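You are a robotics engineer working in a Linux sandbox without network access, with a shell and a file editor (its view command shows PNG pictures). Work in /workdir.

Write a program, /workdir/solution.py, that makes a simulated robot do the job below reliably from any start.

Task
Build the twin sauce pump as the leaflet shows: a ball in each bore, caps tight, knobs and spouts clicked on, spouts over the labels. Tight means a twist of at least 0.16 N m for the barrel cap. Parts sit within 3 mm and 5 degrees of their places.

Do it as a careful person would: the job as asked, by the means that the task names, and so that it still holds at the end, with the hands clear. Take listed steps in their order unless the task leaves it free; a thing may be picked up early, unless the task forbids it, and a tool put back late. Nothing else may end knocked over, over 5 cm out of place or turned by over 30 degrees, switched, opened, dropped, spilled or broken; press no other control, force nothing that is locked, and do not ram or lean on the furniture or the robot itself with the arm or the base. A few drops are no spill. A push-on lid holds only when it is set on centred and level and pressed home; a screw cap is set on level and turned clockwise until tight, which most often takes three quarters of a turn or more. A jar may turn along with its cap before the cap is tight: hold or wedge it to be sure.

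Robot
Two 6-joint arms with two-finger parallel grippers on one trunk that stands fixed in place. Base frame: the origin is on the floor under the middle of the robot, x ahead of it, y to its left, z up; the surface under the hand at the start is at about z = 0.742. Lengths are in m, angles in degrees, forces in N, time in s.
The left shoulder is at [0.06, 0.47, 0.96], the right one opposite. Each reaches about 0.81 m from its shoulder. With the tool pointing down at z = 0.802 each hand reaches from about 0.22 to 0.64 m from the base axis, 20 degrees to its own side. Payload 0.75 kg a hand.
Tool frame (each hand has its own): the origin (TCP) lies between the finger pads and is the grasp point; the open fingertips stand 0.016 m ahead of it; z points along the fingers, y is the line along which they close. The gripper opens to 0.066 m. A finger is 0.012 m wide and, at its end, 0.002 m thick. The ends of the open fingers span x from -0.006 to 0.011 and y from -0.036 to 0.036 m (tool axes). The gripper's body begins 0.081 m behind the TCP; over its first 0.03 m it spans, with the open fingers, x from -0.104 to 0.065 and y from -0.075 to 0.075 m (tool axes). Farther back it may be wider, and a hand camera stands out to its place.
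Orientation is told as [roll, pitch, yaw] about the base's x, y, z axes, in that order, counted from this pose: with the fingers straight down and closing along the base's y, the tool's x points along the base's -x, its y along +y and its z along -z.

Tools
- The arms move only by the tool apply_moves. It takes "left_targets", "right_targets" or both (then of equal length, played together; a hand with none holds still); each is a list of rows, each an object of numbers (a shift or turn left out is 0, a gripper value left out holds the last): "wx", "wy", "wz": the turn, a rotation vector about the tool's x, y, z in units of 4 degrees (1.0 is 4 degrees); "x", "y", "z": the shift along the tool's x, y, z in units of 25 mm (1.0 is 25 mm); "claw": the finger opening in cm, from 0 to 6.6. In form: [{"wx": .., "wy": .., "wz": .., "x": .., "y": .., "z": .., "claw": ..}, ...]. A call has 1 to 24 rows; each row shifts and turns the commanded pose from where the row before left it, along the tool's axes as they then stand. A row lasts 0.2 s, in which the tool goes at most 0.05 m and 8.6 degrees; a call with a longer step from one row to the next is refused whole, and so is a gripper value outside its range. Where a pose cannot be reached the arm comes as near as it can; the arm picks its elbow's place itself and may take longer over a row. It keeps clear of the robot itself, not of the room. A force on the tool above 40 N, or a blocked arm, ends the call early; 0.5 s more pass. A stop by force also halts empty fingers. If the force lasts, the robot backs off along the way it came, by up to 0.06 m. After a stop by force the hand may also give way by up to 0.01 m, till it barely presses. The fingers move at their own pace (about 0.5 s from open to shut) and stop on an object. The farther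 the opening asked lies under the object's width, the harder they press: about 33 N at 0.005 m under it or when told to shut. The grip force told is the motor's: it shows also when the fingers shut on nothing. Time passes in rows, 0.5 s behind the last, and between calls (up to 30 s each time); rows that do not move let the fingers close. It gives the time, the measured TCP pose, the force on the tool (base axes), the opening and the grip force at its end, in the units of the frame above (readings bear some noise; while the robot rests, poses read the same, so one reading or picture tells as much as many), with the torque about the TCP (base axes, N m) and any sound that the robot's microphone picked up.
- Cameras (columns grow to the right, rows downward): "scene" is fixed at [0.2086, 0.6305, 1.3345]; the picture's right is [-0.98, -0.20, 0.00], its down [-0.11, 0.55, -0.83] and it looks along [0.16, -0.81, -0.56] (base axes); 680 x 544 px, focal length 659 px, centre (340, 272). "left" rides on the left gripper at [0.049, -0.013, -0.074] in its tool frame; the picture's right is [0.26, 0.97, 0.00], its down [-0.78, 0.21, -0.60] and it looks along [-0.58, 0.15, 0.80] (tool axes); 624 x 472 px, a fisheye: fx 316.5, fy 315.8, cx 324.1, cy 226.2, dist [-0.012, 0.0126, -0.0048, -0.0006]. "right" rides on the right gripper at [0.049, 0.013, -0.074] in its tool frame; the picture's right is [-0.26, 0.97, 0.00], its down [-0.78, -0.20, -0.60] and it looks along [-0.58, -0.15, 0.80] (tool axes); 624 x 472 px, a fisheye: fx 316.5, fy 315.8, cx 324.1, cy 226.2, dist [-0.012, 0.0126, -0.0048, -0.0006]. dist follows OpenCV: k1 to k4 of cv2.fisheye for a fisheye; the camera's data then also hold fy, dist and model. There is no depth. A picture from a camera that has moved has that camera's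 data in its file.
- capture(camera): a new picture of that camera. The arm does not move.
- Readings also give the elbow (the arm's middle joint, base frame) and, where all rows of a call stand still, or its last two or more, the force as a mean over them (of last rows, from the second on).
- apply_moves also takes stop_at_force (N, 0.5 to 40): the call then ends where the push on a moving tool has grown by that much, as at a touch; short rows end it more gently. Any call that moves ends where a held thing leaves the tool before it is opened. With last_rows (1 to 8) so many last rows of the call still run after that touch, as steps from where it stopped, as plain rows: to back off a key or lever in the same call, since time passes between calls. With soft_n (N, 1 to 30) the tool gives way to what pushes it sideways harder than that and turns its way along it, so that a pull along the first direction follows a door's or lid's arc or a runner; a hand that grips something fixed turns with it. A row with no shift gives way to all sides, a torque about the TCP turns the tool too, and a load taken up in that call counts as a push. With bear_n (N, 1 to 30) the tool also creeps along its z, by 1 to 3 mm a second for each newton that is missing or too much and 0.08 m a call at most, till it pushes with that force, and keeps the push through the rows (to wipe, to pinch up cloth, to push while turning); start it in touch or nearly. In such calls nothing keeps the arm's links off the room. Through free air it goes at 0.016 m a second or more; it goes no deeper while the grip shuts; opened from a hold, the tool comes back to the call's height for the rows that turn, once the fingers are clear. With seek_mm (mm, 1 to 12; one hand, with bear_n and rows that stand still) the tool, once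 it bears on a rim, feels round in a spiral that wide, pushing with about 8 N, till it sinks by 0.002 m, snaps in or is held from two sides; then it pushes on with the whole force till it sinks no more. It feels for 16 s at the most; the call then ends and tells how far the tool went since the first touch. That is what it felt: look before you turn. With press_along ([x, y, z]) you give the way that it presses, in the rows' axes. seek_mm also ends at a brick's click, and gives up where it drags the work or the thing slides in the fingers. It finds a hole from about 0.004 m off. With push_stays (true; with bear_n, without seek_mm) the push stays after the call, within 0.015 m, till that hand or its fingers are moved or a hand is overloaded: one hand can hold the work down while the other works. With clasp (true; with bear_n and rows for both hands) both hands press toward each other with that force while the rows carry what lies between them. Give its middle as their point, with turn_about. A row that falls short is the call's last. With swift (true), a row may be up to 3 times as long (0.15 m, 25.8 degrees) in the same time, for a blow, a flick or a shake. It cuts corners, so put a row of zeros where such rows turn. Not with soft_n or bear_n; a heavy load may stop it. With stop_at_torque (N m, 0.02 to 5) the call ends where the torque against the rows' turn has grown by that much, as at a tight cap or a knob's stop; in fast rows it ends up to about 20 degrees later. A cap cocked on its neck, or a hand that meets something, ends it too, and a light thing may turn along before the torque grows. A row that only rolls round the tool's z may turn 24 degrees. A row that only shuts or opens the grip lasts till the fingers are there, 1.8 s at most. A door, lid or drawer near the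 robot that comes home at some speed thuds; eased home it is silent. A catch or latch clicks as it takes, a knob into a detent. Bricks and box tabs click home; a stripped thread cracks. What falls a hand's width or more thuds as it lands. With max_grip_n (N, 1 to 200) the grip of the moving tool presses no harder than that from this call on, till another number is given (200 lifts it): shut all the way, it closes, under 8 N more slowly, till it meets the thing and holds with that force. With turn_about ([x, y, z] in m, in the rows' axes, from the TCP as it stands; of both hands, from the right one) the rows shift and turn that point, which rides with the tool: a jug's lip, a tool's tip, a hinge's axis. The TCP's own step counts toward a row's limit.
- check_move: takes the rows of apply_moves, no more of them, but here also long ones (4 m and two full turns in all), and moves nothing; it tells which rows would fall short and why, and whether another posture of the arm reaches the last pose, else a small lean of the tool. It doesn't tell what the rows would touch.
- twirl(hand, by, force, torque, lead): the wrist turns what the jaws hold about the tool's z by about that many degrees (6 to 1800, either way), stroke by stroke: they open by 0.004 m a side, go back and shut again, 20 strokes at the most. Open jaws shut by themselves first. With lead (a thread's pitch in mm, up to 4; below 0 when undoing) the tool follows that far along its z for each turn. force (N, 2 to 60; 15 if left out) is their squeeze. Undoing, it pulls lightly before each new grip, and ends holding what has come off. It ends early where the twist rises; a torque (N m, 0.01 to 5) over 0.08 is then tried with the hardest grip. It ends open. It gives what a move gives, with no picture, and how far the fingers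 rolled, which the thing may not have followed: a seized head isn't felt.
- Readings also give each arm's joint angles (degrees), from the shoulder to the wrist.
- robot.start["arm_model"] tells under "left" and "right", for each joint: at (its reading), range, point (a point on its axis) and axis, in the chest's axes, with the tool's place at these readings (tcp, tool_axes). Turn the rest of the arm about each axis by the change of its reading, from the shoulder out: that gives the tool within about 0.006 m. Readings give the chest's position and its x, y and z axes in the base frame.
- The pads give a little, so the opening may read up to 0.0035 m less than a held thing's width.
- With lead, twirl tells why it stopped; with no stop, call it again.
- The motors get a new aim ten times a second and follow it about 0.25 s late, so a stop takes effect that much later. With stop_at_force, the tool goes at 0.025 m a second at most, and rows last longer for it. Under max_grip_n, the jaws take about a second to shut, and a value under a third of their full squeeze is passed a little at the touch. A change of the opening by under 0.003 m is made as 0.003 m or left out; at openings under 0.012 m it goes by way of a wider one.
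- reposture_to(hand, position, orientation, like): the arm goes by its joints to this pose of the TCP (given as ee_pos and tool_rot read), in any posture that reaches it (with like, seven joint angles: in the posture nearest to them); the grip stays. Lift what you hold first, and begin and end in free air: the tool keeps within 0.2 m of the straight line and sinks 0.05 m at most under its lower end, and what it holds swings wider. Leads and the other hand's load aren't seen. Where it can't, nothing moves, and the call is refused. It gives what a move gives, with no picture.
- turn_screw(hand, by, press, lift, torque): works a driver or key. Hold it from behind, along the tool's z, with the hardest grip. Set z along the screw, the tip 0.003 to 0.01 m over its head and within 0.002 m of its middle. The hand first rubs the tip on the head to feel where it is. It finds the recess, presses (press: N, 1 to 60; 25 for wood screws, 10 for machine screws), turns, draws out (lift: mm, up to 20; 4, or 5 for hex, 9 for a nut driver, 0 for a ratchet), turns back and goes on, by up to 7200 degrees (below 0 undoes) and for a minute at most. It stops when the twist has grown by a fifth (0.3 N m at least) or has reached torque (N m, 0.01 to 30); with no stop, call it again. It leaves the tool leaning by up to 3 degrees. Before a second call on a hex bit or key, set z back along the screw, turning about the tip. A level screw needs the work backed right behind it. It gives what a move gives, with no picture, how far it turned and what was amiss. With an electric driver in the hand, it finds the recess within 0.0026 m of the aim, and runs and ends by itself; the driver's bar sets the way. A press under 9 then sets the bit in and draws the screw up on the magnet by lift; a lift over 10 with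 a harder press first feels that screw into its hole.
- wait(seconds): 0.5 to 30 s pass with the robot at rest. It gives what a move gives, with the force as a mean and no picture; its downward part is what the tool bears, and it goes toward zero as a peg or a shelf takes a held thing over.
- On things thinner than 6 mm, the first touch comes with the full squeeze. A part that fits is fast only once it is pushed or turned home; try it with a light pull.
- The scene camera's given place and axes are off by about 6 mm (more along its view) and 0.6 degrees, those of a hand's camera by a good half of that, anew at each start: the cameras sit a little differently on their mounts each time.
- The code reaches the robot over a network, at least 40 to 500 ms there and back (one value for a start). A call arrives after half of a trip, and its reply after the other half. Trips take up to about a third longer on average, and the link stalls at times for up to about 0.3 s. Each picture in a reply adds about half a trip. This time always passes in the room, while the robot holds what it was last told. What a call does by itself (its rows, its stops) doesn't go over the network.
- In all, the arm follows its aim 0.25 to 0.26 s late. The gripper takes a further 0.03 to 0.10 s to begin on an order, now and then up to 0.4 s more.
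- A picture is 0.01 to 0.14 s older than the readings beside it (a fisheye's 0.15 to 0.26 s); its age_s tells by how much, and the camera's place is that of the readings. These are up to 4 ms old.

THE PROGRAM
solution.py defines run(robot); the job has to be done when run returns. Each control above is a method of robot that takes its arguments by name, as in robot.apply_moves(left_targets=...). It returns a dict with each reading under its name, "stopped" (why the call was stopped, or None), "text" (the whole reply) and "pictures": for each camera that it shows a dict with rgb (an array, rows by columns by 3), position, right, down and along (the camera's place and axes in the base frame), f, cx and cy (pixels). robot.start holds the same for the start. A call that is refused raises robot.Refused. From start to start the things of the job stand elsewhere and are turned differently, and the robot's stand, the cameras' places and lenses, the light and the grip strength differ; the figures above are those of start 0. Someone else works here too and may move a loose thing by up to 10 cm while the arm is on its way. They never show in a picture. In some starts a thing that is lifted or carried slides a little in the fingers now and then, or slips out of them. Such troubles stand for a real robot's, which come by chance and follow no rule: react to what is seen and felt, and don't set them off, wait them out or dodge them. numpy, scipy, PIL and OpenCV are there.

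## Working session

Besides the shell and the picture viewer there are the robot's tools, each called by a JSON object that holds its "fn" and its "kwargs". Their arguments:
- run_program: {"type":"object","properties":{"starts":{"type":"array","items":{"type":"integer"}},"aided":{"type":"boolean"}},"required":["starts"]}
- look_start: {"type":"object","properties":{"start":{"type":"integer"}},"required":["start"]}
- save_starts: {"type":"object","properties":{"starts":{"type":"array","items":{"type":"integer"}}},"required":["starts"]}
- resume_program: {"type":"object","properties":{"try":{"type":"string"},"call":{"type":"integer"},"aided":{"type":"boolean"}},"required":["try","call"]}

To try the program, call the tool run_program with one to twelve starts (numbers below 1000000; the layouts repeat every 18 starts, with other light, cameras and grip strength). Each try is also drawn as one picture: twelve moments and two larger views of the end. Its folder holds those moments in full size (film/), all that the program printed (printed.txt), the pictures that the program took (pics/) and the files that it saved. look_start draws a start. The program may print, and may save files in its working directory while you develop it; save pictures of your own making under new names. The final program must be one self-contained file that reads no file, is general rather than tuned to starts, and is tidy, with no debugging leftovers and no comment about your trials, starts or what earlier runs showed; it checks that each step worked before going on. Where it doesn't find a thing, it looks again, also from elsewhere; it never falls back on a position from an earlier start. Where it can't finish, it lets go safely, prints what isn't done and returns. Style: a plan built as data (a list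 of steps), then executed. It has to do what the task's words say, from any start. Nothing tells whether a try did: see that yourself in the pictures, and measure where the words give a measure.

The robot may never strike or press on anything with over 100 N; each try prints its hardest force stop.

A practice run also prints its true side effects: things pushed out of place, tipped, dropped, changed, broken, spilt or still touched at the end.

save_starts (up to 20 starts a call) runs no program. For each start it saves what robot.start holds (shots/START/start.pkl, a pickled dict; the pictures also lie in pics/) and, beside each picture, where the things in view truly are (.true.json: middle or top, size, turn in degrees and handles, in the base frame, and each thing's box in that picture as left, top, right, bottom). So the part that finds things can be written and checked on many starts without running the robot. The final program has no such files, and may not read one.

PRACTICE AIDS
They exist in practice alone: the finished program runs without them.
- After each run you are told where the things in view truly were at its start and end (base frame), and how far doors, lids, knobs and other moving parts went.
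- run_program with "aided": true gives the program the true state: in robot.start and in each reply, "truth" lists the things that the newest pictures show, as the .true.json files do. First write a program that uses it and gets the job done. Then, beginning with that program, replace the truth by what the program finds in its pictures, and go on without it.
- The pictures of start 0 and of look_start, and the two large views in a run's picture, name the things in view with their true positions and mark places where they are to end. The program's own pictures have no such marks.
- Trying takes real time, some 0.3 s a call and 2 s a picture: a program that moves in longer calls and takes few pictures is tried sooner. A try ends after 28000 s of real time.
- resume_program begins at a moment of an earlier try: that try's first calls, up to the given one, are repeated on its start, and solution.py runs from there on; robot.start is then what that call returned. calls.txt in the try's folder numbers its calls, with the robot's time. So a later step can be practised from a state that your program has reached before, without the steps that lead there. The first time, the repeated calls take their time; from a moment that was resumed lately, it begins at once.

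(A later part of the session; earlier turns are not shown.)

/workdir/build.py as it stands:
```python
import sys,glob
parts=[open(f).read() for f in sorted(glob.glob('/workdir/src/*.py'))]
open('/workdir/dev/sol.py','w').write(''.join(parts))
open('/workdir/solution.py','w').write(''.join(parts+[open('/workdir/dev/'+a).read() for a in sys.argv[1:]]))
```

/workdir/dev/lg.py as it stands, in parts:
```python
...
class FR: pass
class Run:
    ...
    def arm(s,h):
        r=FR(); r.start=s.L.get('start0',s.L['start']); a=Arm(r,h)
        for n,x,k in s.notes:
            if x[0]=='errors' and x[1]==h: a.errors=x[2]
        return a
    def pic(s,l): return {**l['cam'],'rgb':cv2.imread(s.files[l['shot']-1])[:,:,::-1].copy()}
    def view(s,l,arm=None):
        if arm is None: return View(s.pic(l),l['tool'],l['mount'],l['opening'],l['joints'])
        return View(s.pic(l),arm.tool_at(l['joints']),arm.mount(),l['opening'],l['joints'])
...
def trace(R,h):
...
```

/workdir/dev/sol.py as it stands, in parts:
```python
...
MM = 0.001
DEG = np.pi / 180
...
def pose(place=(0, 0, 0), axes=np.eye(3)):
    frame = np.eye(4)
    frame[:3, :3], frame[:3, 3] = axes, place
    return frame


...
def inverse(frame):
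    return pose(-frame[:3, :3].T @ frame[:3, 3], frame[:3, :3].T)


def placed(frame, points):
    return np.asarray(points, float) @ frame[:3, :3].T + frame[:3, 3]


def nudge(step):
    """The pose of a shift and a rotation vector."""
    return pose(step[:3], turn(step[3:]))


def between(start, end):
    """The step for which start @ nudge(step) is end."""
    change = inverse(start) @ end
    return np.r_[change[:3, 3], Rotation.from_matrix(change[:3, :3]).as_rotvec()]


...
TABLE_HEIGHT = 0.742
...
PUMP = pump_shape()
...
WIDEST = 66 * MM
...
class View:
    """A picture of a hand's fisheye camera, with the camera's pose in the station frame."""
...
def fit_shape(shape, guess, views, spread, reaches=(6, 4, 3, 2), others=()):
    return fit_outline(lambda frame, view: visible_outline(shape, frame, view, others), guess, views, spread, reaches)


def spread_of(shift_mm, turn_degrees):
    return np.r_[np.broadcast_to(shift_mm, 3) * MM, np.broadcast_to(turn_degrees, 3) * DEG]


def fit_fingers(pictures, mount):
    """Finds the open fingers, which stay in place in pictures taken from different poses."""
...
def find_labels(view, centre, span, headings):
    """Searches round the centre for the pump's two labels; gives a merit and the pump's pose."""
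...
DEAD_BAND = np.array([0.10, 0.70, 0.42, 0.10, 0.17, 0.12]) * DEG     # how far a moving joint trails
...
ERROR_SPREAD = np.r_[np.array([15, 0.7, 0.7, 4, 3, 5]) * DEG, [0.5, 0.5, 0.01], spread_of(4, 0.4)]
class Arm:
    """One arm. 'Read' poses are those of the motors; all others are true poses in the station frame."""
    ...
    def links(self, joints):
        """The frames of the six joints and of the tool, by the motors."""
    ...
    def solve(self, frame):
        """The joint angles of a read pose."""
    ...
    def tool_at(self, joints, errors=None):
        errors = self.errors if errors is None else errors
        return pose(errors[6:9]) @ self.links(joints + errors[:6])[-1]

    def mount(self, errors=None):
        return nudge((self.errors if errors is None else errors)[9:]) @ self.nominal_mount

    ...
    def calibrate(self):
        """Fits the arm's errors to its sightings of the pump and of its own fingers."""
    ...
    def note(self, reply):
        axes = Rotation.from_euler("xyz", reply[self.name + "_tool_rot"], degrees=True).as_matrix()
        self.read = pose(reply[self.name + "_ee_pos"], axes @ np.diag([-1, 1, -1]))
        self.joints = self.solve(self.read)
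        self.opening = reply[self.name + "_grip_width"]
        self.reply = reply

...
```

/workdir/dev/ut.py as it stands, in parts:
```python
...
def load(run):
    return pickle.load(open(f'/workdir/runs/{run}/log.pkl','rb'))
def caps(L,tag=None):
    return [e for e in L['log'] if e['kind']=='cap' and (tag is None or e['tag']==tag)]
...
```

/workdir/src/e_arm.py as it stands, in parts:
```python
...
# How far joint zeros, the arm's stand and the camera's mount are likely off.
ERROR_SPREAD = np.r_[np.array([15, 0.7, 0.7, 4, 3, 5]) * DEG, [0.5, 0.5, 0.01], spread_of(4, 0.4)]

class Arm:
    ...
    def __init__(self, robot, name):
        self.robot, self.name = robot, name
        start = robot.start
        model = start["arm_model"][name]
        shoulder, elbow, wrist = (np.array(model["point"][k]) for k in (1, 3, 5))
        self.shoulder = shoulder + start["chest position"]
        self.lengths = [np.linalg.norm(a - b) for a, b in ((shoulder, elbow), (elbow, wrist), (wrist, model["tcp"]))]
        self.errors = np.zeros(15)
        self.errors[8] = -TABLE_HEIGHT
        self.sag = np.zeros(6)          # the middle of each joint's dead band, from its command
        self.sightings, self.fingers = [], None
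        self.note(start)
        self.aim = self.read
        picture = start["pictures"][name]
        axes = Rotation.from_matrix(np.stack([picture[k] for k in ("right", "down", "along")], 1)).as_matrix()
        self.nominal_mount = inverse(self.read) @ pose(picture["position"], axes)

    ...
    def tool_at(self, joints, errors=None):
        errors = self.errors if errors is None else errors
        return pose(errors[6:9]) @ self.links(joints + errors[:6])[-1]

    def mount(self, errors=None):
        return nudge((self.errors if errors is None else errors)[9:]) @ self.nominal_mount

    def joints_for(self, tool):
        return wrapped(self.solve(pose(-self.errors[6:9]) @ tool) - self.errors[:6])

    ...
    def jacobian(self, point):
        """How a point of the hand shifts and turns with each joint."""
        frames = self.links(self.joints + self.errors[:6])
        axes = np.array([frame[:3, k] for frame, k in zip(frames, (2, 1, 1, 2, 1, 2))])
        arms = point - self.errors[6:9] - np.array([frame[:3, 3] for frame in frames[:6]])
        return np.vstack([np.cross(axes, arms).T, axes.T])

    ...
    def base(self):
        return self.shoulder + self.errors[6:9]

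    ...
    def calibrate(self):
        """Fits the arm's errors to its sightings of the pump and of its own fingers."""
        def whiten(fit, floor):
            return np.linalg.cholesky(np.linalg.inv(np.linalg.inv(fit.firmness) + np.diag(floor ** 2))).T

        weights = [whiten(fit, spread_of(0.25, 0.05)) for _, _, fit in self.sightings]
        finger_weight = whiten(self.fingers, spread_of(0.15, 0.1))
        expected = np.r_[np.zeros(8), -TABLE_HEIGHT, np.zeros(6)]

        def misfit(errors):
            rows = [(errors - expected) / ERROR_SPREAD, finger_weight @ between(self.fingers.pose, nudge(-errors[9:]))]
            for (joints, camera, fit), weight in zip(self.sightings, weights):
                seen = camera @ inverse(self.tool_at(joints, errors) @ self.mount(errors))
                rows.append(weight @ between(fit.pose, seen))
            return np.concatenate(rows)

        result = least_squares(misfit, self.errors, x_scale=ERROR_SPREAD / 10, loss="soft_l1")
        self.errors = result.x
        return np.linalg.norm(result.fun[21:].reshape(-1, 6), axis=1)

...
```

View /workdir/tmp/a.png

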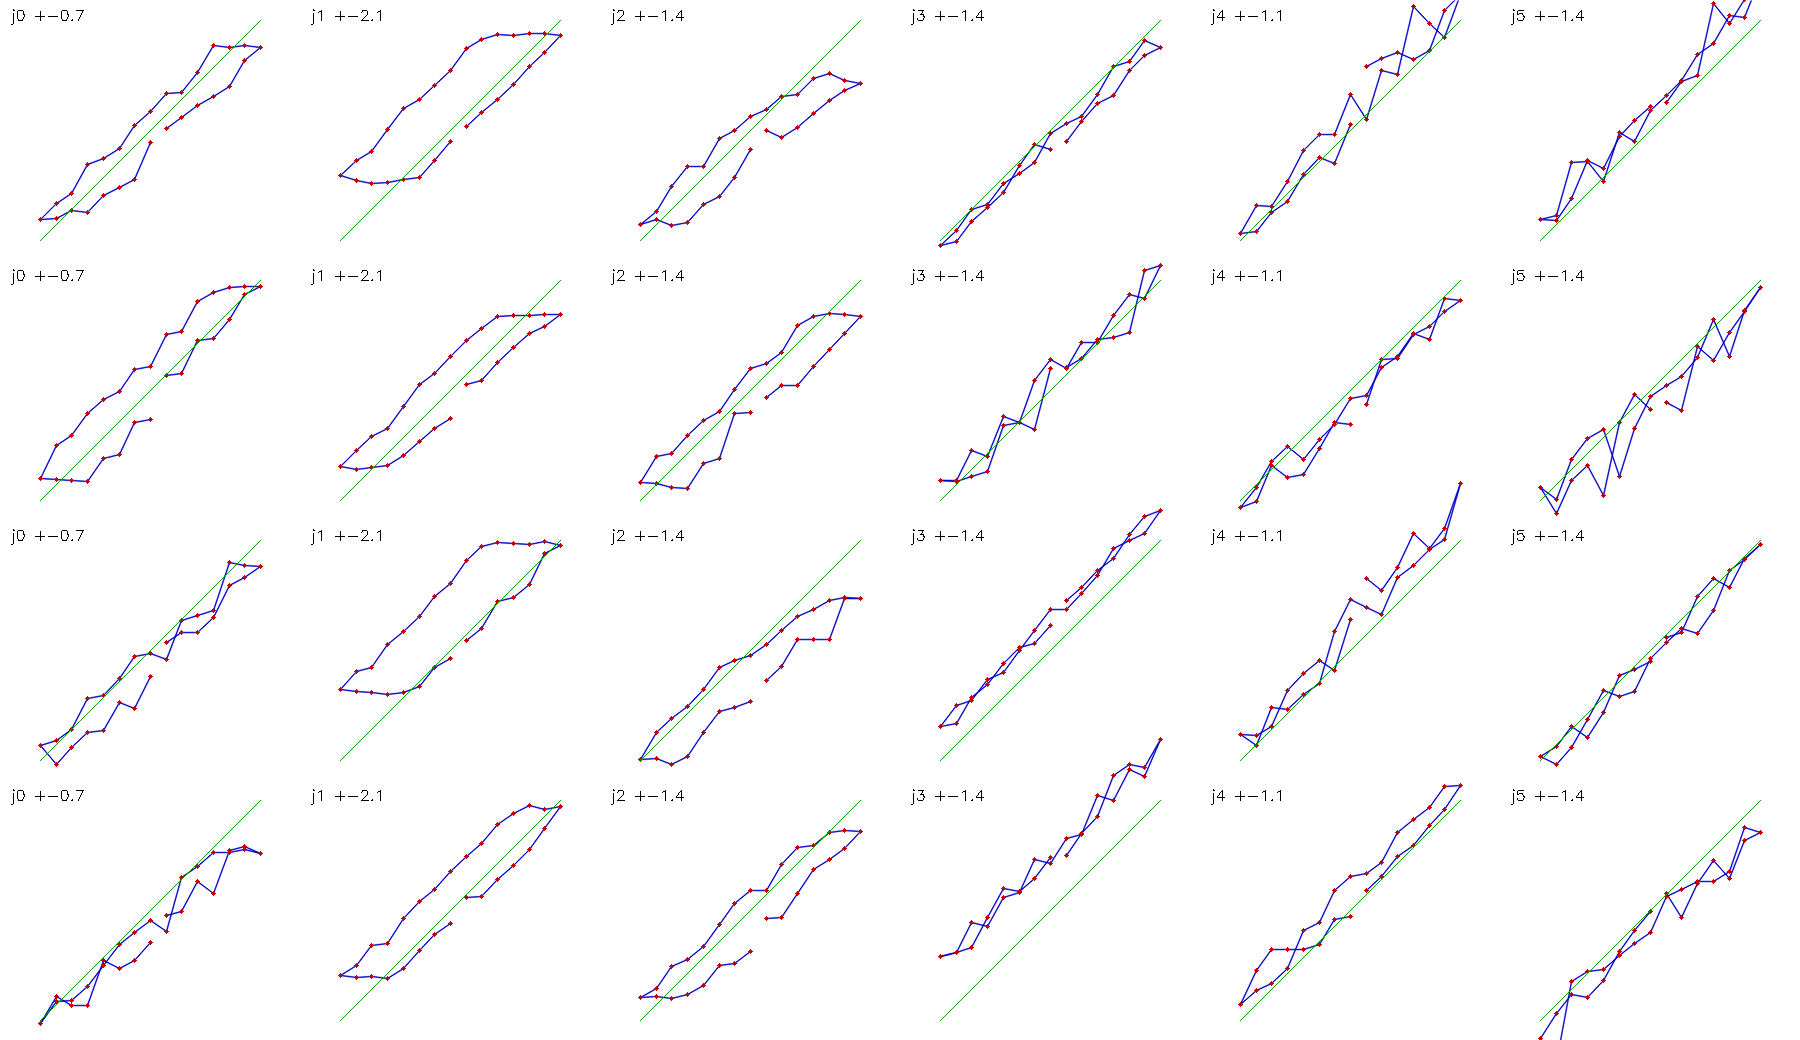

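```bash
cd /workdir/dev && cat > t15.py <<'E'
from lg import *
for run in ('008_start0','009_start0','009_start5'):
  R=Run(run); T={t[0]+1:t for t in trace(R,'left')}; a=R.arm('left')
  for n in (0,1):
    for j in (0,3,4,5):
        C=[c for c,x,_ in R.notes if x[:3]==('stair',n,j)]
        D=np.array([between(a.links(T[c][1])[-1],a.links(T[c][2])[-1]) for c in C])/spread_of(1,1)
        Q=np.array([np.array(T[c][3]['left_joint angles'])[[0,1,3,4,5,6]]*[-1,1,1,-1,1,-1]-T[c][2]/DEG for c in C])
        print(run,n,j,'lag sd',D.std(0),'mean',D.mean(0),'| joint reading - solved sd',Q.std(0))
l=Run('007_start0').looks[3]; print(l['cam'])
E
python3 t15.py
```

```text
008_start0 0 0 lag sd [0.4  1.32 0.61 0.06 0.08 0.24] mean [ 0.09 -0.28 -1.04  0.26 -0.04 -0.06] | joint reading - solved sd [0.02 0.04 0.05 0.04 0.04 0.03]
008_start0 0 3 lag sd [0.51 0.76 0.65 0.22 0.14 0.13] mean [-0.29 -0.05  0.06  0.16  0.06 -0.04] | joint reading - solved sd [0.02 0.04 0.05 0.06 0.04 0.05]
008_start0 0 4 lag sd [0.59 0.24 0.45 0.07 0.17 0.03] mean [ 0.14 -0.64  0.94  0.31  0.17 -0.12] | joint reading - solved sd [0.02 0.03 0.06 0.04 0.05 0.05]
008_start0 0 5 lag sd [0.42 0.31 0.55 0.08 0.13 0.27] mean [ 0.2  -0.61  1.51  0.25  0.13 -0.01] | joint reading - solved sd [0.02 0.03 0.06 0.04 0.06 0.05]
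008_start0 1 0 lag sd [0.94 0.37 0.51 0.08 0.12 0.2 ] mean [-0.05 -0.23  0.54 -0.2  -0.21 -0.11] | joint reading - solved sd [0.03 0.04 0.04 0.04 0.06 0.06]
008_start0 1 3 lag sd [0.57 0.75 0.33 0.14 0.11 0.21] mean [ 0.72 -1.78 -1.61  0.26  0.16 -0.22] | joint reading - solved sd [0.04 0.05 0.04 0.06 0.06 0.06]
008_start0 1 4 lag sd [0.68 0.47 0.22 0.14 0.17 0.14] mean [ 0.92 -1.   -1.5   0.07  0.18 -0.36] | joint reading - solved sd [0.04 0.03 0.04 0.06 0.05 0.07]
008_start0 1 5 lag sd [0.17 0.21 0.16 0.08 0.04 0.28] mean [ 0.24 -1.22 -1.18  0.21  0.11 -0.4 ] | joint reading - solved sd [0.04 0.02 0.03 0.06 0.04 0.05]
009_start0 0 0 lag sd [0.51 0.96 0.59 0.07 0.07 0.17] mean [-0.37 -0.52 -0.76  0.12 -0.08  0.17] | joint reading - solved sd [0.04 0.05 0.05 0.05 0.06 0.06]
009_start0 0 3 lag sd [0.58 0.37 0.47 0.1  0.16 0.11] mean [-0.41 -0.17  0.32  0.17  0.04  0.16] | joint reading - solved sd [0.02 0.04 0.06 0.05 0.05 0.05]
009_start0 0 4 lag sd [0.45 0.29 0.25 0.09 0.13 0.14] mean [-0.25 -0.24  0.91  0.21  0.1   0.12] | joint reading - solved sd [0.02 0.03 0.06 0.04 0.06 0.06]
009_start0 0 5 lag sd [0.56 0.39 0.36 0.1  0.12 0.17] mean [ 0.35 -0.53  1.55  0.26  0.2   0.19] | joint reading - solved sd [0.02 0.03 0.07 0.04 0.06 0.05]
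009_start0 1 0 lag sd [0.77 0.47 0.57 0.09 0.08 0.18] mean [ 0.17 -0.28  0.87 -0.04 -0.04  0.03] | joint reading - solved sd [0.03 0.04 0.03 0.05 0.06 0.06]
009_start0 1 3 lag sd [0.39 0.53 0.25 0.13 0.09 0.14] mean [ 0.47 -1.17 -0.9   0.24  0.14 -0.15] | joint reading - solved sd [0.04 0.03 0.05 0.06 0.06 0.06]
009_start0 1 4 lag sd [0.49 0.42 0.25 0.12 0.1  0.14] mean [ 0.42 -1.32 -0.69  0.34  0.12 -0.2 ] | joint reading - solved sd [0.04 0.03 0.03 0.05 0.05 0.06]
009_start0 1 5 lag sd [0.31 0.38 0.15 0.11 0.08 0.17] mean [ 0.37 -1.23 -0.54  0.23  0.12 -0.19] | joint reading - solved sd [0.03 0.04 0.03 0.05 0.05 0.07]
009_start5 0 0 lag sd [0.59 0.81 0.71 0.1  0.14 0.16] mean [ 0.16  0.72 -0.08 -0.33  0.23  0.27] | joint reading - solved sd [0.03 0.04 0.07 0.05 0.05 0.05]
009_start5 0 3 lag sd [0.41 0.24 0.3  0.06 0.13 0.14] mean [-0.34  0.66  1.22 -0.25  0.33  0.26] | joint reading - solved sd [0.02 0.04 0.06 0.05 0.06 0.05]
009_start5 0 4 lag sd [0.39 0.3  0.33 0.08 0.11 0.13] mean [ 0.04  0.78  1.96 -0.28  0.44  0.3 ] | joint reading - solved sd [0.02 0.03 0.05 0.04 0.05 0.06]
009_start5 0 5 lag sd [0.51 0.31 0.23 0.08 0.15 0.13] mean [ 0.24  0.44  2.28 -0.26  0.43  0.19] | joint reading - solved sd [0.02 0.03 0.06 0.04 0.06 0.05]
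009_start5 1 0 lag sd [0.41 0.31 0.43 0.11 0.08 0.21] mean [-0.08 -0.71  1.2   0.11 -0.47  0.31] | joint reading - solved sd [0.04 0.04 0.03 0.06 0.04 0.08]
009_start5 1 3 lag sd [0.31 0.42 0.24 0.09 0.1  0.17] mean [-0.19 -2.06 -0.36  0.43 -0.32  0.11] | joint reading - solved sd [0.05 0.04 0.04 0.05 0.05 0.06]
009_start5 1 4 lag sd [0.31 0.31 0.13 0.1  0.09 0.2 ] mean [-0.17 -1.56 -0.09  0.36 -0.32  0.2 ] | joint reading - solved sd [0.03 0.06 0.06 0.05 0.05 0.06]
009_start5 1 5 lag sd [0.29 0.3  0.08 0.1  0.07 0.14] mean [-0.09 -1.69 -0.14  0.33 -0.33  0.28] | joint reading - solved sd [0.04 0.04 0.03 0.05 0.05 0.06]
{'position': array([ 0.29, -0.02,  0.97]), 'right': array([ 0.29,  0.95, -0.12]), 'down': array([ 0.5 , -0.04,  0.86]), 'along': array([ 0.82, -0.31, -0.49]), 'f': 316.5, 'cx': 324.1, 'cy': 226.2, 'fy': 315.8, 'dist': array([-0.01,  0.01, -0.  , -0.  ]), 'model': 'fisheye', 'age_s': 0.226}
```

```bash
cd /workdir/dev && cat > t16.py <<'E'
from lg import *
D={}
for run in ('007_start0','007_start5','007_start9'):
  R=Run(run)
  for h in('left','right'):
    a=R.arm(h); S=[]; tr=trace(R,h)
    ls=[l for l in R.looks if l['hand']==h]
    F=fit_fingers([R.pic(l) for l in ls[:8]],a.nominal_mount)
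    for l in ls:
        v=R.view(l,a); f=fit_shape(PUMP,pose(),[v],spread_of(12,4),(10,8,6,4,3,2,2))
        last=[t for t in tr if t[0]<l['call']][-1]
        if f.match>0.6 and f.count>150: S.append((l['joints'],v.camera,f,l['tag'],last[1]-last[2]))
    D[run,h]=(a.errors,F,S); print(run,h,len(S))
for run in ('005_start1','005_start2','005_start10'):
  L=ut.load(run)
  for h in('left','right'):
    r=FR(); r.start=L['start']; a=Arm(r,h); C=[e for e in ut.caps(L,'pump') if e['hand']==h]
    a.fingers=F=fit_fingers([e['pictures'][h] for e in C[:8]],a.nominal_mount); a.errors[9:]=between(F.pose,pose()); S=[]
    for e in C:
        a.note(e['state']); v=View(e['pictures'][h],a.tool,a.mount(),WIDEST); g=pose()
        if len(S)<3:
            m,g=find_labels(v,np.array([0.4,0,0.005]) if not S else np.array([-0.047,0,0.005]),0.2 if not S else 0.04,np.arange(-12,13,2)*DEG)
            if m<0.3: continue
        f=fit_shape(PUMP,g,[v],spread_of(20,6),(10,8,6,4,3,2,2))
        if f.match>0.6:
            S.append((a.joints,v.camera,f,'p',a.solve(pose(*e['cmd'][h]))-a.joints)); a.sightings.append(S[-1][:3])
            if len(S)<8: a.calibrate()
    D[run,h]=(a.errors,F,S); print(run,h,len(S))
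pickle.dump(D,open('S.pkl','wb'))
E
python3 t16.py
cat > t17.py <<'E'
from lg import *
import sys
D=pickle.load(open('S.pkl','rb')); R=Run('007_start0')
def grav(a,q):
    fr=a.links(q); P=[f[:3,3] for f in fr]
    M=[(1.0,(P[1]+P[2])*0.5,1),(0.9,P[2]*0.55+P[3]*0.45,2),(1.0,P[4]+0.085*fr[6][:3,2]-0.005*fr[6][:3,0],5)]
    return np.array([sum(np.cross(c-P[i],-9.81*m*Z)@fr[i][:3,k] for m,c,j in M if j>=i) for i,k in enumerate((2,1,1,2,1,2))])
def whiten(fit,floor): return np.linalg.cholesky(np.linalg.inv(np.linalg.inv(fit.firmness)+np.diag(floor**2))).T
models={'const':lambda q,g,lag,x:np.zeros(6),
 'grav':lambda q,g,lag,x:np.r_[0,x[:4],0]*g*DEG*0.3,
 'lag':lambda q,g,lag,x:x[:6]*np.tanh(lag/DEAD_BAND)*DEG*0.3,
 'scale':lambda q,g,lag,x:x[:6]*(q-[0,0.4,1.6,0,1,0])*DEG,
 'sign':lambda q,g,lag,x:np.r_[0,0,0,x[0]*np.tanh(g[3]/0.05),x[1]*np.tanh(g[4]/0.05),x[2]*np.tanh(g[5]/0.01)]*DEG*0.3,
 }
for (run,h),(e0,F,S) in D.items():
    a=R.arm(h); G=[grav(a,s[0]) for s in S]; W=[whiten(s[2],spread_of(0.25,0.05)) for s in S]; wf=whiten(F,spread_of(0.15,0.1)); ex=np.r_[np.zeros(8),-0.742,np.zeros(6)]
    print(run,h,len(S))
    for name,m in models.items():
        def res(x):
            e=x[:15]; rows=[(e-ex)/ERROR_SPREAD,wf@between(F.pose,nudge(-e[9:])),x[15:]]
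            for s,g,w in zip(S,G,W): rows.append(w@between(s[2].pose,s[1]@inverse(a.tool_at(s[0]+m(s[0],g,s[4],x[15:]),e)@a.mount(e))))
            return np.concatenate(rows)
        r=least_squares(res,np.r_[e0,np.zeros(6)],x_scale=np.r_[ERROR_SPREAD/10,[0.1]*6],loss='soft_l1',max_nfev=15)
        print('  ',name,'cost %.1f'%r.cost,r.x[15:],r.x[:6]/DEG,r.x[8]*1000+742)
E
python3 t17.py
```

```text
007_start0 left 18
007_start0 right 21
007_start5 left 24
007_start5 right 19
007_start9 left 18
007_start9 right 21
005_start1 left 22
005_start1 right 22
005_start2 left 21
005_start2 right 22
005_start10 left 20
005_start10 right 21
007_start0 left 18
   const cost 61.2 [0. 0. 0. 0. 0. 0.] [-0.34 -0.01  0.22  0.68  0.3  -0.21] -0.10898657156747049
   grav cost 60.9 [-0.01  0.01  0.16 -0.15  0.    0.  ] [-0.34  0.04  0.19  0.68  0.32 -0.21] 0.03610817693345325
   lag cost 58.4 [ 0.   -0.11 -0.06  0.   -0.1   0.07] [-0.32 -0.02  0.23  0.69  0.28 -0.2 ] -0.12400759636648218
   scale cost 60.1 [-0.09 -0.06 -0.02 -0.07  0.01 -0.02] [-0.44  0.09  0.16  0.7   0.26 -0.23] 0.2752432557449538
   sign cost 60.6 [ 0.05 -0.24 -0.09  0.    0.    0.  ] [-0.34 -0.02  0.22  0.68  0.39 -0.22] -0.22904715698325617
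007_start0 right 21
   const cost 45.4 [0. 0. 0. 0. 0. 0.] [-0.47  0.18 -0.27  1.35 -1.12  4.21] 0.008611852350668414
   grav cost 45.1 [-0.02 -0.03 -0.04 -0.04  0.    0.  ] [-0.48  0.23 -0.26  1.35 -1.1   4.21] -0.007166934822407711
   lag cost 43.3 [-0.01 -0.07 -0.03  0.06  0.04  0.14] [-0.48  0.13 -0.19  1.35 -1.14  4.19] 0.02599751526554428
   scale cost 44.6 [-0.    0.03  0.02 -0.02  0.02 -0.02] [-0.47  0.15 -0.27  1.35 -1.09  4.22] -0.17198141358687735
   sign cost 45.3 [-0.02 -0.01 -0.03  0.    0.    0.  ] [-0.47  0.18 -0.27  1.35 -1.11  4.22] -0.020276730408227195
007_start5 left 24
   const cost 163.7 [0. 0. 0. 0. 0. 0.] [ 1.72 -0.41 -0.49 -5.43  3.51  0.67] -2.0402698949661726
   grav cost 160.7 [ 0.02 -0.03 -0.52  0.42  0.    0.  ] [ 1.73 -0.52 -0.37 -5.46  3.46  0.72] -2.330815915548328
   lag cost 158.7 [-0.01 -0.04  0.09 -0.09  0.1  -0.06] [ 1.73 -0.5  -0.41 -5.46  3.51  0.72] -2.5232713624588996
   scale cost 159.7 [-0.12 -0.01  0.02  0.06  0.06 -0.01] [ 1.61 -0.33 -0.53 -5.43  3.44  0.68] -1.9118831591622438
   sign cost 205.9 [-0.03  0.    0.01  0.    0.    0.  ] [ 1.7  -0.41 -0.49 -5.46  3.48  0.67] -1.8308717062573123
007_start5 right 19
   const cost 95.0 [0. 0. 0. 0. 0. 0.] [ 1.14  0.97 -0.32 -4.02 -0.31  0.1 ] 3.8824496623701634
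   grav cost 95.6 [-0.07  0.11  0.32  0.18  0.    0.  ] [ 1.15  1.38 -0.6  -4.02 -0.33  0.1 ] 5.366948075919481
   lag cost 94.1 [ 0.1  -0.05 -0.11  0.13 -0.02  0.1 ] [ 1.13  1.12 -0.39 -4.03 -0.39  0.1 ] 5.01880577580539
   scale cost 90.1 [-0.18 -0.17 -0.1  -0.16 -0.07 -0.07] [ 1.35  1.11 -0.46 -4.04 -0.32  0.17] 4.094759340041151
   sign cost 94.4 [ 0.07 -0.09  0.09  0.    0.    0.  ] [ 1.13  0.96 -0.32 -4.02 -0.28  0.08] 3.8872851448012398
007_start9 left 18
   const cost 38.9 [0. 0. 0. 0. 0. 0.] [-0.25 -0.02  0.26  0.7  -1.45  3.07] 0.3979746612710642
   grav cost 37.9 [ 0.02 -0.04  0.42 -0.11  0.    0.  ] [-0.25 -0.12  0.35  0.71 -1.44  3.06] 0.26410561157115353
   lag cost 36.6 [-0.02  0.02  0.05  0.01  0.02  0.15] [-0.22 -0.01  0.23  0.69 -1.44  3.08] 0.3224631467718382
   scale cost 36.9 [-0.07  0.   -0.02 -0.11 -0.06 -0.03] [-0.29 -0.02  0.22  0.71 -1.44  3.08] 0.33375593291293626
   sign cost 38.3 [ 0.04 -0.06  0.06  0.    0.    0.  ] [-0.26 -0.03  0.27  0.71 -1.44  3.05] 0.3996836919411635
007_start9 right 21
   const cost 109.2 [0. 0. 0. 0. 0. 0.] [-0.04 -0.28 -0.14  0.43  1.1   1.36] -1.501366196345316
   grav cost 104.8 [-0.09 -0.01  0.41  0.49  0.    0.  ] [-0.06  0.17 -0.3   0.44  1.07  1.34] -0.386275557402314
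   lag cost 106.1 [0.09 0.05 0.09 0.09 0.07 0.22] [-0.05 -0.36 -0.06  0.45  1.11  1.38] -1.7762701977682127
   scale cost 101.9 [-0.   -0.24 -0.1  -0.08 -0.16  0.04] [-0.06  0.02 -0.28  0.45  1.05  1.34] 0.06588080804135643
   sign cost 109.0 [0.04 0.08 0.08 0.   0.   0.  ] [-0.04 -0.28 -0.13  0.43  1.07  1.36] -1.4059375842872441
005_start1 left 22
   const cost 40.5 [0. 0. 0. 0. 0. 0.] [-0.72 -0.08  0.57  2.87  0.12 -2.59] 0.40894198669502657
   grav cost 39.5 [ 0.03  0.08 -0.54  0.36  0.    0.  ] [-0.72 -0.25  0.52  2.87  0.13 -2.58] -0.09781800070243207
   lag cost 37.0 [-0.01 -0.09  0.03  0.    0.07 -0.06] [-0.7  -0.1   0.55  2.87  0.16 -2.57] 0.21907715701297548
   scale cost 39.2 [-0.11 -0.02 -0.04 -0.15 -0.09 -0.01] [-0.83 -0.09  0.48  2.87  0.19 -2.6 ] -0.04903061378422535
   sign cost 39.6 [-0.16  0.16  0.01  0.    0.    0.  ] [-0.71 -0.07  0.56  2.87  0.06 -2.59] 0.3360697711374314
005_start1 right 22
   const cost 35.0 [0. 0. 0. 0. 0. 0.] [-0.38  0.13 -0.17  1.02  2.77 -5.54] -0.027569315860091592
   grav cost 31.2 [ 0.06 -0.05 -0.26 -0.7   0.    0.  ] [-0.4  -0.29  0.18  1.04  2.81 -5.57] -0.9277079220535143
   lag cost 32.6 [ 0.   -0.02 -0.01 -0.02  0.1  -0.03] [-0.38  0.07 -0.06  1.03  2.71 -5.55] -0.1358811893527445
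   scale cost 31.1 [ 0.06  0.17  0.03 -0.06  0.11  0.01] [-0.45 -0.24  0.22  1.03  2.73 -5.56] -0.9124974057798454
   sign cost 33.5 [-0.15 -0.52  0.09  0.    0.    0.  ] [-0.38  0.12 -0.1   1.03  2.84 -5.55] 0.21977482083934774
005_start2 left 21
   const cost 153.7 [0. 0. 0. 0. 0. 0.] [-0.76 -0.1   0.18  1.05  2.37 -0.21] 0.06234284270090029
   grav cost 148.8 [-0.13 -0.07 -0.45 -1.1   0.    0.  ] [-0.77  0.55  0.1   1.05  2.25 -0.23] 1.7331128169362273
   lag cost 151.3 [ 0.04 -0.08 -0.   -0.02  0.1   0.22] [-0.74 -0.01  0.12  1.04  2.32 -0.23] 0.45411562203082667
   scale cost 147.3 [ 0.34 -0.24 -0.09 -1.88  0.12  0.02] [-0.41 -0.04  0.35  1.11  2.2  -0.18] 1.0309715106922113
   sign cost 153.1 [-0.26 -0.04  0.07  0.    0.    0.  ] [-0.74 -0.12  0.21  1.05  2.33 -0.2 ] 0.05842803536688734
005_start2 right 22
   const cost 41.1 [0. 0. 0. 0. 0. 0.] [-1.03 -0.14  0.24  3.55  0.08  3.28] 0.2927523993861314
   grav cost 40.9 [ 0.02 -0.02  0.14 -0.18  0.    0.  ] [-1.03 -0.25  0.32  3.55  0.1   3.28] 0.05103753682931256
   lag cost 40.5 [ 0.    0.04  0.06 -0.02  0.    0.04] [-1.03 -0.12  0.18  3.55  0.12  3.28] 0.17917263968342922
   scale cost 40.7 [0.01 0.09 0.06 0.03 0.06 0.01] [-1.04 -0.2   0.27  3.55  0.12  3.28] 0.018124452030747307
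   sign cost 41.0 [0.04 0.13 0.   0.   0.   0.  ] [-1.03 -0.13  0.23  3.55  0.06  3.28] 0.2734530915555524
005_start10 left 20
   const cost 69.4 [0. 0. 0. 0. 0. 0.] [-1.43  0.46 -0.02  4.93 -2.01  2.56] 0.3556589246245494
   grav cost 76.8 [-0.01  0.05 -0.    0.01  0.    0.  ] [-1.49  0.54 -0.31  4.93 -1.82  2.56] -0.2971540928176637
   lag cost 75.2 [0.04 0.03 0.   0.01 0.04 0.05] [-1.5   0.53 -0.28  4.96 -1.78  2.52] -0.3952017695464747
   scale cost 68.2 [-0.13  0.04 -0.01 -0.   -0.07  0.05] [-1.6   0.54 -0.3   4.95 -1.78  2.55] -0.27161949676008135
   sign cost 74.8 [-0.01  0.01  0.09  0.    0.    0.  ] [-1.48  0.54 -0.29  4.94 -1.79  2.56] -0.375976316606625
005_start10 right 21
   const cost 34.0 [0. 0. 0. 0. 0. 0.] [-0.25  0.09  0.06  1.06  0.62 -7.56] 0.6668205048036953
   grav cost 33.9 [-0.01  0.03 -0.19  0.13  0.    0.  ] [-0.24  0.13  0.    1.06  0.61 -7.55] 0.7390128910249132
   lag cost 31.8 [ 0.03 -0.02 -0.03 -0.06 -0.1   0.06] [-0.27  0.08  0.04  1.08  0.61 -7.58] 0.5249475859859558
   scale cost 29.9 [-0.2  -0.16 -0.12  0.17 -0.15 -0.03] [-0.08  0.25 -0.13  1.07  0.61 -7.58] 0.854831072254683
   sign cost 33.7 [-0.03  0.16 -0.07  0.    0.    0.  ] [-0.25  0.09  0.06  1.06  0.57 -7.56] 0.623649821143772
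```

```bash
cd /workdir/dev && cat > t18.py <<'E'
from lg import *
D=pickle.load(open('S.pkl','rb')); R=Run('007_start0')
def whiten(fit,floor): return np.linalg.cholesky(np.linalg.inv(np.linalg.inv(fit.firmness)+np.diag(floor**2))).T
for (run,h) in (('007_start5','left'),('007_start9','right'),('005_start2','left'),('007_start0','right')):
    e0,F,S=D[run,h]
    a=R.arm(h); W=[whiten(s[2],spread_of(0.25,0.05)) for s in S]; ex=np.r_[np.zeros(8),-0.742,np.zeros(6)]
    for fw in (1,0.01):
        wf=whiten(F,spread_of(0.15,0.1))*fw
        def res(e):
            rows=[(e-ex)/ERROR_SPREAD,wf@between(F.pose,nudge(-e[9:]))]
            for s,w in zip(S,W): rows.append(w@between(s[2].pose,s[1]@inverse(a.tool_at(s[0],e)@a.mount(e))))
            return np.concatenate(rows)
        r=least_squares(res,e0,x_scale=ERROR_SPREAD/10,loss='soft_l1',max_nfev=25)
        print(run,h,fw,'cost %.1f'%r.cost,r.x/np.r_[[DEG]*6,[MM]*6,[DEG]*3],'finger',r.fun[15:21],between(F.pose,pose())/spread_of(1,1))
    if run=='007_start5':
      for s in S:
        d=between(s[2].pose,s[1]@inverse(a.tool_at(s[0],r.x)@a.mount(r.x))); eye=s[1][:3,3]
        print('   ',s[3][:8],'%.2f'%s[2].match,s[2].count,d/spread_of(1,1),'along %.2f%%'%(100*d[:3]@eye/(eye@eye)),eye*1000)
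E
python3 t18.py; for r in 007_start0 007_start5 007_start9; do cat ../runs/$r/pics/000_left.json | tr -d ' \n' | cut -c1-400; echo; done
```

```text
007_start5 left 1 cost 161.8 [   1.73   -0.45   -0.43   -5.44    3.49    0.72 -491.28  -56.74 -744.21   -4.94    2.78    4.23    0.31    0.34    0.01] finger [10.12  0.62  0.22 -2.24 -0.14 -0.13] [-3.36  2.89  4.35  0.    0.32 -0.01]
007_start5 left 0.01 cost 149.8 [   1.74   -0.45   -0.42   -5.45    3.48    0.72 -491.24  -56.64 -744.62   -5.13    2.68    3.79    0.31    0.37    0.01] finger [ 0.12  0.01  0.02 -0.02 -0.   -0.  ] [-3.36  2.89  4.35  0.    0.32 -0.01]
    lookout 0.87 491 [ 1.06  0.17  0.2  -0.2   0.57 -0.07] along -0.10% [-252.77   77.83  332.52]
    lookout 0.89 591 [ 1.18  0.4   0.28 -0.2   0.17  0.1 ] along -0.07% [-191.59   79.13  327.24]
    cal 0.92 587 [ 0.29  0.07  0.01 -0.21  0.08 -0.04] along -0.03% [-124.02  104.9   259.53]
    cal 0.87 586 [-0.04 -0.25  0.1  -0.12  0.32  0.06] along 0.02% [-159.88   38.82  231.04]
    cal 0.85 568 [ 0.15 -0.01  0.8  -0.19  0.31  0.08] along 0.19% [-175.91  -48.02  213.37]
    cal 0.89 557 [-0.41 -0.29 -0.05 -0.24  0.38 -0.09] along 0.06% [-106.84  -33.22  239.01]
    cal 0.89 566 [-0.4  -0.03 -0.21 -0.18  0.37 -0.12] along -0.03% [-84.57  -3.42 255.65]
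    cal 0.85 535 [-0.25  0.64 -0.05 -0.36  0.1   0.07] along 0.15% [-44.98 162.37 202.57]
    cal 0.86 561 [ 0.35 -0.09  0.17 -0.5   0.12 -0.06] along 0.03% [-23.45 120.51 235.77]
    cal 0.90 558 [ 0.35  0.93 -0.34 -0.12  0.14 -0.06] along -0.10% [-61.4   41.07 237.07]
    survey 0.89 497 [ 0.7   0.86 -0.1  -0.04  0.33 -0.01] along -0.08% [-227.06   75.64  317.64]
    survey 0.89 411 [-0.18  1.03 -1.31 -0.11  0.29 -0.06] along -0.08% [-65.42 255.28 317.84]
    valve ba 0.77 564 [-0.07 -1.61 -0.57 -0.37  0.37 -0.27] along -0.41% [-188.25  178.67  137.48]
    plunger 0.87 343 [-1.95 -0.93  0.33 -0.11  0.3  -0.47] along -0.21% [ 67.41 303.79 250.78]
    return s 0.80 468 [-0.86 -0.08 -0.5  -0.17  0.14 -0.17] along 0.03% [-117.97  134.38  147.93]
    return s 0.91 233 [-0.39 -0.21 -0.18 -0.42  0.23  0.02] along -0.06% [-71.66 148.11 148.12]
    return s 0.83 192 [-1.35 -0.56 -0.18 -0.14  0.76 -0.19] along 0.29% [-170.33   96.86  122.57]
    spout 0.83 245 [-0.33 -0.12  0.29 -0.06  0.56 -0.02] along 0.16% [-208.08   52.06  141.35]
    spout 0.82 191 [ 0.49 -0.35 -0.68 -0.13  0.43 -0.09] along -0.31% [-206.73    4.33  141.83]
    spout 0.72 533 [-0.77 -0.58  0.83  0.02  0.91  0.12] along 0.33% [-269.29   32.32  114.87]
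    plunger  0.80 364 [-0.27  0.01 -0.05 -0.04  0.36 -0.02] along 0.08% [-143.78   44.48  139.09]
    plunger  0.92 197 [-0.25  0.07 -0.05 -0.48  0.31 -0.06] along 0.06% [-92.76  47.67 143.  ]
    plunger  0.76 338 [-0.73 -0.36 -0.3  -0.25  0.43 -0.23] along 0.15% [-137.09   -7.77  143.46]
    plunger  0.72 429 [-0.46 -0.35  0.17 -0.08  0.53 -0.11] along 0.20% [-201.3    15.62  115.71]
007_start9 right 1 cost 109.2 [  -0.04   -0.28   -0.14    0.43    1.1     1.36 -397.58 -110.46 -743.5     1.77   -2.34   -7.77   -0.2     0.14    0.01] finger [ 1.7  -0.79  0.29  1.06 -0.67  0.14] [ 2.   -2.48 -7.64 -0.05  0.02  0.03]
007_start9 right 0.01 cost 105.6 [  -0.04   -0.3    -0.15    0.45    1.11    1.36 -397.43 -110.51 -744.35    1.5    -2.18   -8.36   -0.19    0.18    0.01] finger [ 0.04 -0.02  0.03  0.01 -0.01  0.  ] [ 2.   -2.48 -7.64 -0.05  0.02  0.03]
005_start2 left 1 cost 153.7 [  -0.76   -0.1     0.18    1.05    2.37   -0.21 -389.95  -59.91 -741.94   -6.05    3.88    3.99    0.11   -0.21   -0.08] finger [-1.28 -0.03 -0.88 -2.67 -0.67 -0.38] [-6.29  3.92  3.85 -0.27 -0.31 -0.13]
005_start2 left 0.01 cost 147.0 [  -0.79   -0.2     0.48    1.06    2.18   -0.33 -389.35  -60.47 -739.72   -5.78    3.86    5.63    0.11   -0.25   -0.  ] finger [-0.04  0.   -0.09 -0.03 -0.   -0.01] [-6.29  3.92  3.85 -0.27 -0.31 -0.13]
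007_start0 right 1 cost 45.4 [  -0.47    0.18   -0.27    1.35   -1.12    4.21 -454.7    89.77 -741.99    3.95   -3.59   -7.29   -0.08   -0.03    0.29] finger [-0.16 -0.77  0.55  0.18 -0.31  0.27] [ 3.93 -3.69 -7.14 -0.04 -0.09  0.33]
007_start0 right 0.01 cost 44.1 [  -0.46    0.18   -0.29    1.35   -1.09    4.49 -454.56   89.65 -742.42    3.92   -3.51   -7.64   -0.06   -0.03    0.02] finger [ 0.   -0.02  0.02 -0.01 -0.    0.02] [ 3.93 -3.69 -7.14 -0.04 -0.09  0.33]
{"position":[0.2754,0.1255,1.1179],"right":[-0.2529,0.9674,0.0135],"down":[0.7824,0.1964,0.591],"along":[0.5691,0.16,-0.8066],"f":316.5,"cx":324.1,"cy":226.2,"fy":315.8,"dist":[-0.012,0.0126,-0.0048,-0.0006],"model":"fisheye","age_s":0.228}

{"position":[0.3804,0.3177,1.0719],"right":[-0.2558,0.9667,0.0072],"down":[0.783,0.2027,0.5881],"along":[0.5671,0.1561,-0.8087],"f":316.5,"cx":324.1,"cy":226.2,"fy":315.8,"dist":[-0.012,0.0126,-0.0048,-0.0006],"model":"fisheye","age_s":0.203}

{"position":[0.2202,0.3809,1.1695],"right":[-0.2549,0.967,0.0061],"down":[0.7826,0.2026,0.5887],"along":[0.5679,0.1548,-0.8084],"f":316.5,"cx":324.1,"cy":226.2,"fy":315.8,"dist":[-0.012,0.0126,-0.0048,-0.0006],"model":"fisheye","age_s":0.189}
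```

```bash
cd /workdir && python3 - <<'E'
p='src/e_arm.py'; s=open(p).read()
s=s.replace("ERROR_SPREAD = np.r_[np.array([15, 0.7, 0.7, 4, 3, 5]) * DEG, [0.5, 0.5, 0.01], spread_of(4, 0.4)]",
"ERROR_SPREAD = np.r_[np.array([15, 0.4, 0.5, 4, 3, 5]) * DEG, spread_of((500, 500, 15), (1, 1, 0.01)), spread_of(4, 0.4)]\nNO_ERRORS = np.r_[np.zeros(8), -TABLE_HEIGHT, np.zeros(9)]")
s=s.replace("""        self.errors = np.zeros(15)
        self.errors[8] = -TABLE_HEIGHT
""","        self.errors = NO_ERRORS.copy()\n")
s=s.replace("return pose(errors[6:9]) @ self.links","return nudge(errors[6:12]) @ self.links")
s=s.replace("else errors)[9:])","else errors)[12:])")
s=s.replace("self.solve(pose(-self.errors[6:9]) @ tool)","self.solve(inverse(nudge(self.errors[6:12])) @ tool)")
s=s.replace("frames = self.links(self.joints + self.errors[:6])","frames = nudge(self.errors[6:12]) @ self.links(self.joints + self.errors[:6])")
s=s.replace("arms = point - self.errors[6:9] - np.array([frame[:3, 3] for frame in frames[:6]])","arms = point - frames[:6, :3, 3]")
s=s.replace("return self.shoulder + self.errors[6:9]","return placed(nudge(self.errors[6:12]), self.shoulder)")
s=s.replace("        expected = np.r_[np.zeros(8), -TABLE_HEIGHT, np.zeros(6)]\n","")
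s=s.replace("(errors - expected) / ERROR_SPREAD","(errors - NO_ERRORS) / ERROR_SPREAD").replace("nudge(-errors[9:])","nudge(-errors[12:])").replace("result.fun[21:]","result.fun[24:]")
open(p,'w').write(s)
E
python3 build.py && cd dev && cat > t18.py <<'E'
from lg import *
D=pickle.load(open('S.pkl','rb')); R=Run('007_start0'); out={}
for (run,h),(e0,F,S) in D.items():
    a=R.arm(h); a.errors=np.r_[e0[:9],0,0,0,e0[9:]]; a.fingers=F; a.sightings=[s[:3] for s in S]; t=time.time(); res=a.calibrate()
    d=np.array([between(s[2].pose,s[1]@inverse(a.tool_at(s[0])@a.mount())) for s in S])/spread_of(1,1)
    print(run,h,'res %.1f'%np.sqrt((res**2).mean()),a.errors/np.r_[[DEG]*6,spread_of(1,1),spread_of(1,1)],'\n     rms',np.sqrt((d**2).mean(0)),'finger',(between(F.pose,pose())-a.errors[12:])/spread_of(1,1),'%.1fs'%(time.time()-t))
    out[run,h]=a.errors
pickle.dump(out,open('E007.pkl','wb'))
E
python3 t18.py
```

```text
007_start0 left res 3.6 [  -0.34    0.12    0.2     0.68    0.29   -0.22 -444.69   88.54 -741.65   -0.1    -0.1     0.     -2.17   -1.55   -0.59   -0.02    0.11   -0.07] 
     rms [0.88 1.22 1.74 0.68 0.55 0.51] finger [ 0.09 -0.03  0.2  -0.06 -0.04 -0.04] 0.3s
007_start0 right res 2.4 [  -0.47    0.09   -0.24    1.36   -1.11    4.22 -455.07   88.78 -742.59   -0.07    0.02   -0.      3.95   -3.6    -7.29   -0.08   -0.04    0.28] 
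     rms [0.49 0.73 0.65 0.31 0.16 0.25] finger [-0.02 -0.08  0.15  0.05 -0.05  0.04] 0.4s
007_start5 left res 2.6 [   1.68    0.11   -0.47   -5.26    3.34    0.7  -494.    -66.77 -736.41   -0.7     0.23    0.     -4.96    2.57    4.24    0.11    0.37   -0.01] 
     rms [0.4  0.35 0.28 0.13 0.21 0.11] finger [ 1.6   0.33  0.1  -0.11 -0.05  0.  ] 1.2s
007_start5 right res 2.7 [   1.15    0.75   -0.3    -3.87   -0.2     0.17 -493.29  -62.3  -744.14   -0.33   -0.49   -0.     -1.17   -1.42   -3.16   -0.13    0.17    0.14] 
     rms [0.48 0.41 0.64 0.14 0.21 0.12] finger [-0.11 -0.16  0.27  0.16 -0.04  0.05] 0.6s
007_start9 left res 2.3 [  -0.24   -0.07    0.25    0.68   -1.45    3.05 -402.3  -108.89 -742.7     0.11   -0.07    0.      1.83    1.88   -2.12    0.07   -0.01   -0.32] 
     rms [0.28 0.23 0.34 0.14 0.18 0.08] finger [ 0.17 -0.1   0.13 -0.14 -0.12 -0.08] 0.3s
007_start9 right res 3.2 [  -0.03   -0.33   -0.16    0.35    1.05    1.31 -405.62 -110.14 -740.54    0.03    0.56   -0.      1.96   -2.16   -7.78   -0.09    0.08    0.03] 
     rms [0.48 1.39 0.96 0.75 0.29 0.16] finger [ 0.04 -0.32  0.14  0.04 -0.06  0.  ] 0.5s
005_start1 left res 1.8 [  -0.8     0.13    0.62    2.76    0.08   -2.67 -391.46  -13.34 -741.45   -0.05   -0.32    0.     -3.64   -0.36    0.21   -0.16    0.03    0.19] 
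     rms [0.14 0.21 0.35 0.07 0.07 0.08] finger [-0.09  0.02  0.08 -0.04 -0.02  0.  ] 0.6s
005_start1 right res 1.7 [  -0.36    0.46   -0.18    1.09    2.77   -5.52 -386.17   -7.79 -740.87    0.2    -0.31   -0.      1.08   -2.82    1.61   -0.27    0.01    0.18] 
     rms [0.18 0.24 0.27 0.08 0.08 0.07] finger [ 0.19 -0.14 -0.1   0.11  0.04  0.02] 0.6s
005_start2 left res 4.2 [  -0.52   -0.48   -0.11    1.43    2.7    -0.01 -405.15  -63.2  -740.88   -0.18    0.83    0.     -6.3     3.48    3.93   -0.11   -0.21   -0.12] 
     rms [0.66 0.7  0.52 0.1  0.12 0.13] finger [ 0.01  0.44 -0.08 -0.16 -0.1  -0.01] 0.6s
005_start2 right res 2.1 [  -1.06   -0.03    0.24    3.5     0.05    3.26 -398.72  -61.22 -740.46    0.11    0.03   -0.     -2.97    0.11   -1.32   -0.11   -0.17    0.1 ] 
     rms [0.23 0.29 0.31 0.1  0.1  0.07] finger [-0.   -0.1  -0.05  0.1  -0.08  0.02] 0.7s
005_start10 left res 2.6 [  -1.55    0.26    0.02    4.83   -1.99    2.45 -453.5    -9.67 -744.04    0.25   -0.11    0.     -1.47   -0.8     3.44   -0.4    -0.21    0.24] 
     rms [0.24 0.24 0.45 0.12 0.17 0.13] finger [ 1.87 -0.68  0.01 -0.15 -0.09 -0.02] 1.0s
005_start10 right res 2.0 [  -0.26    0.28    0.06    1.07    0.62   -7.57 -444.68   -8.6  -740.31    0.16   -0.12   -0.     -1.72    0.41    0.23   -0.12    0.19    0.07] 
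     rms [0.22 0.31 0.19 0.1  0.12 0.07] finger [-0.05 -0.07  0.04 -0.01 -0.09  0.  ] 0.4s
```

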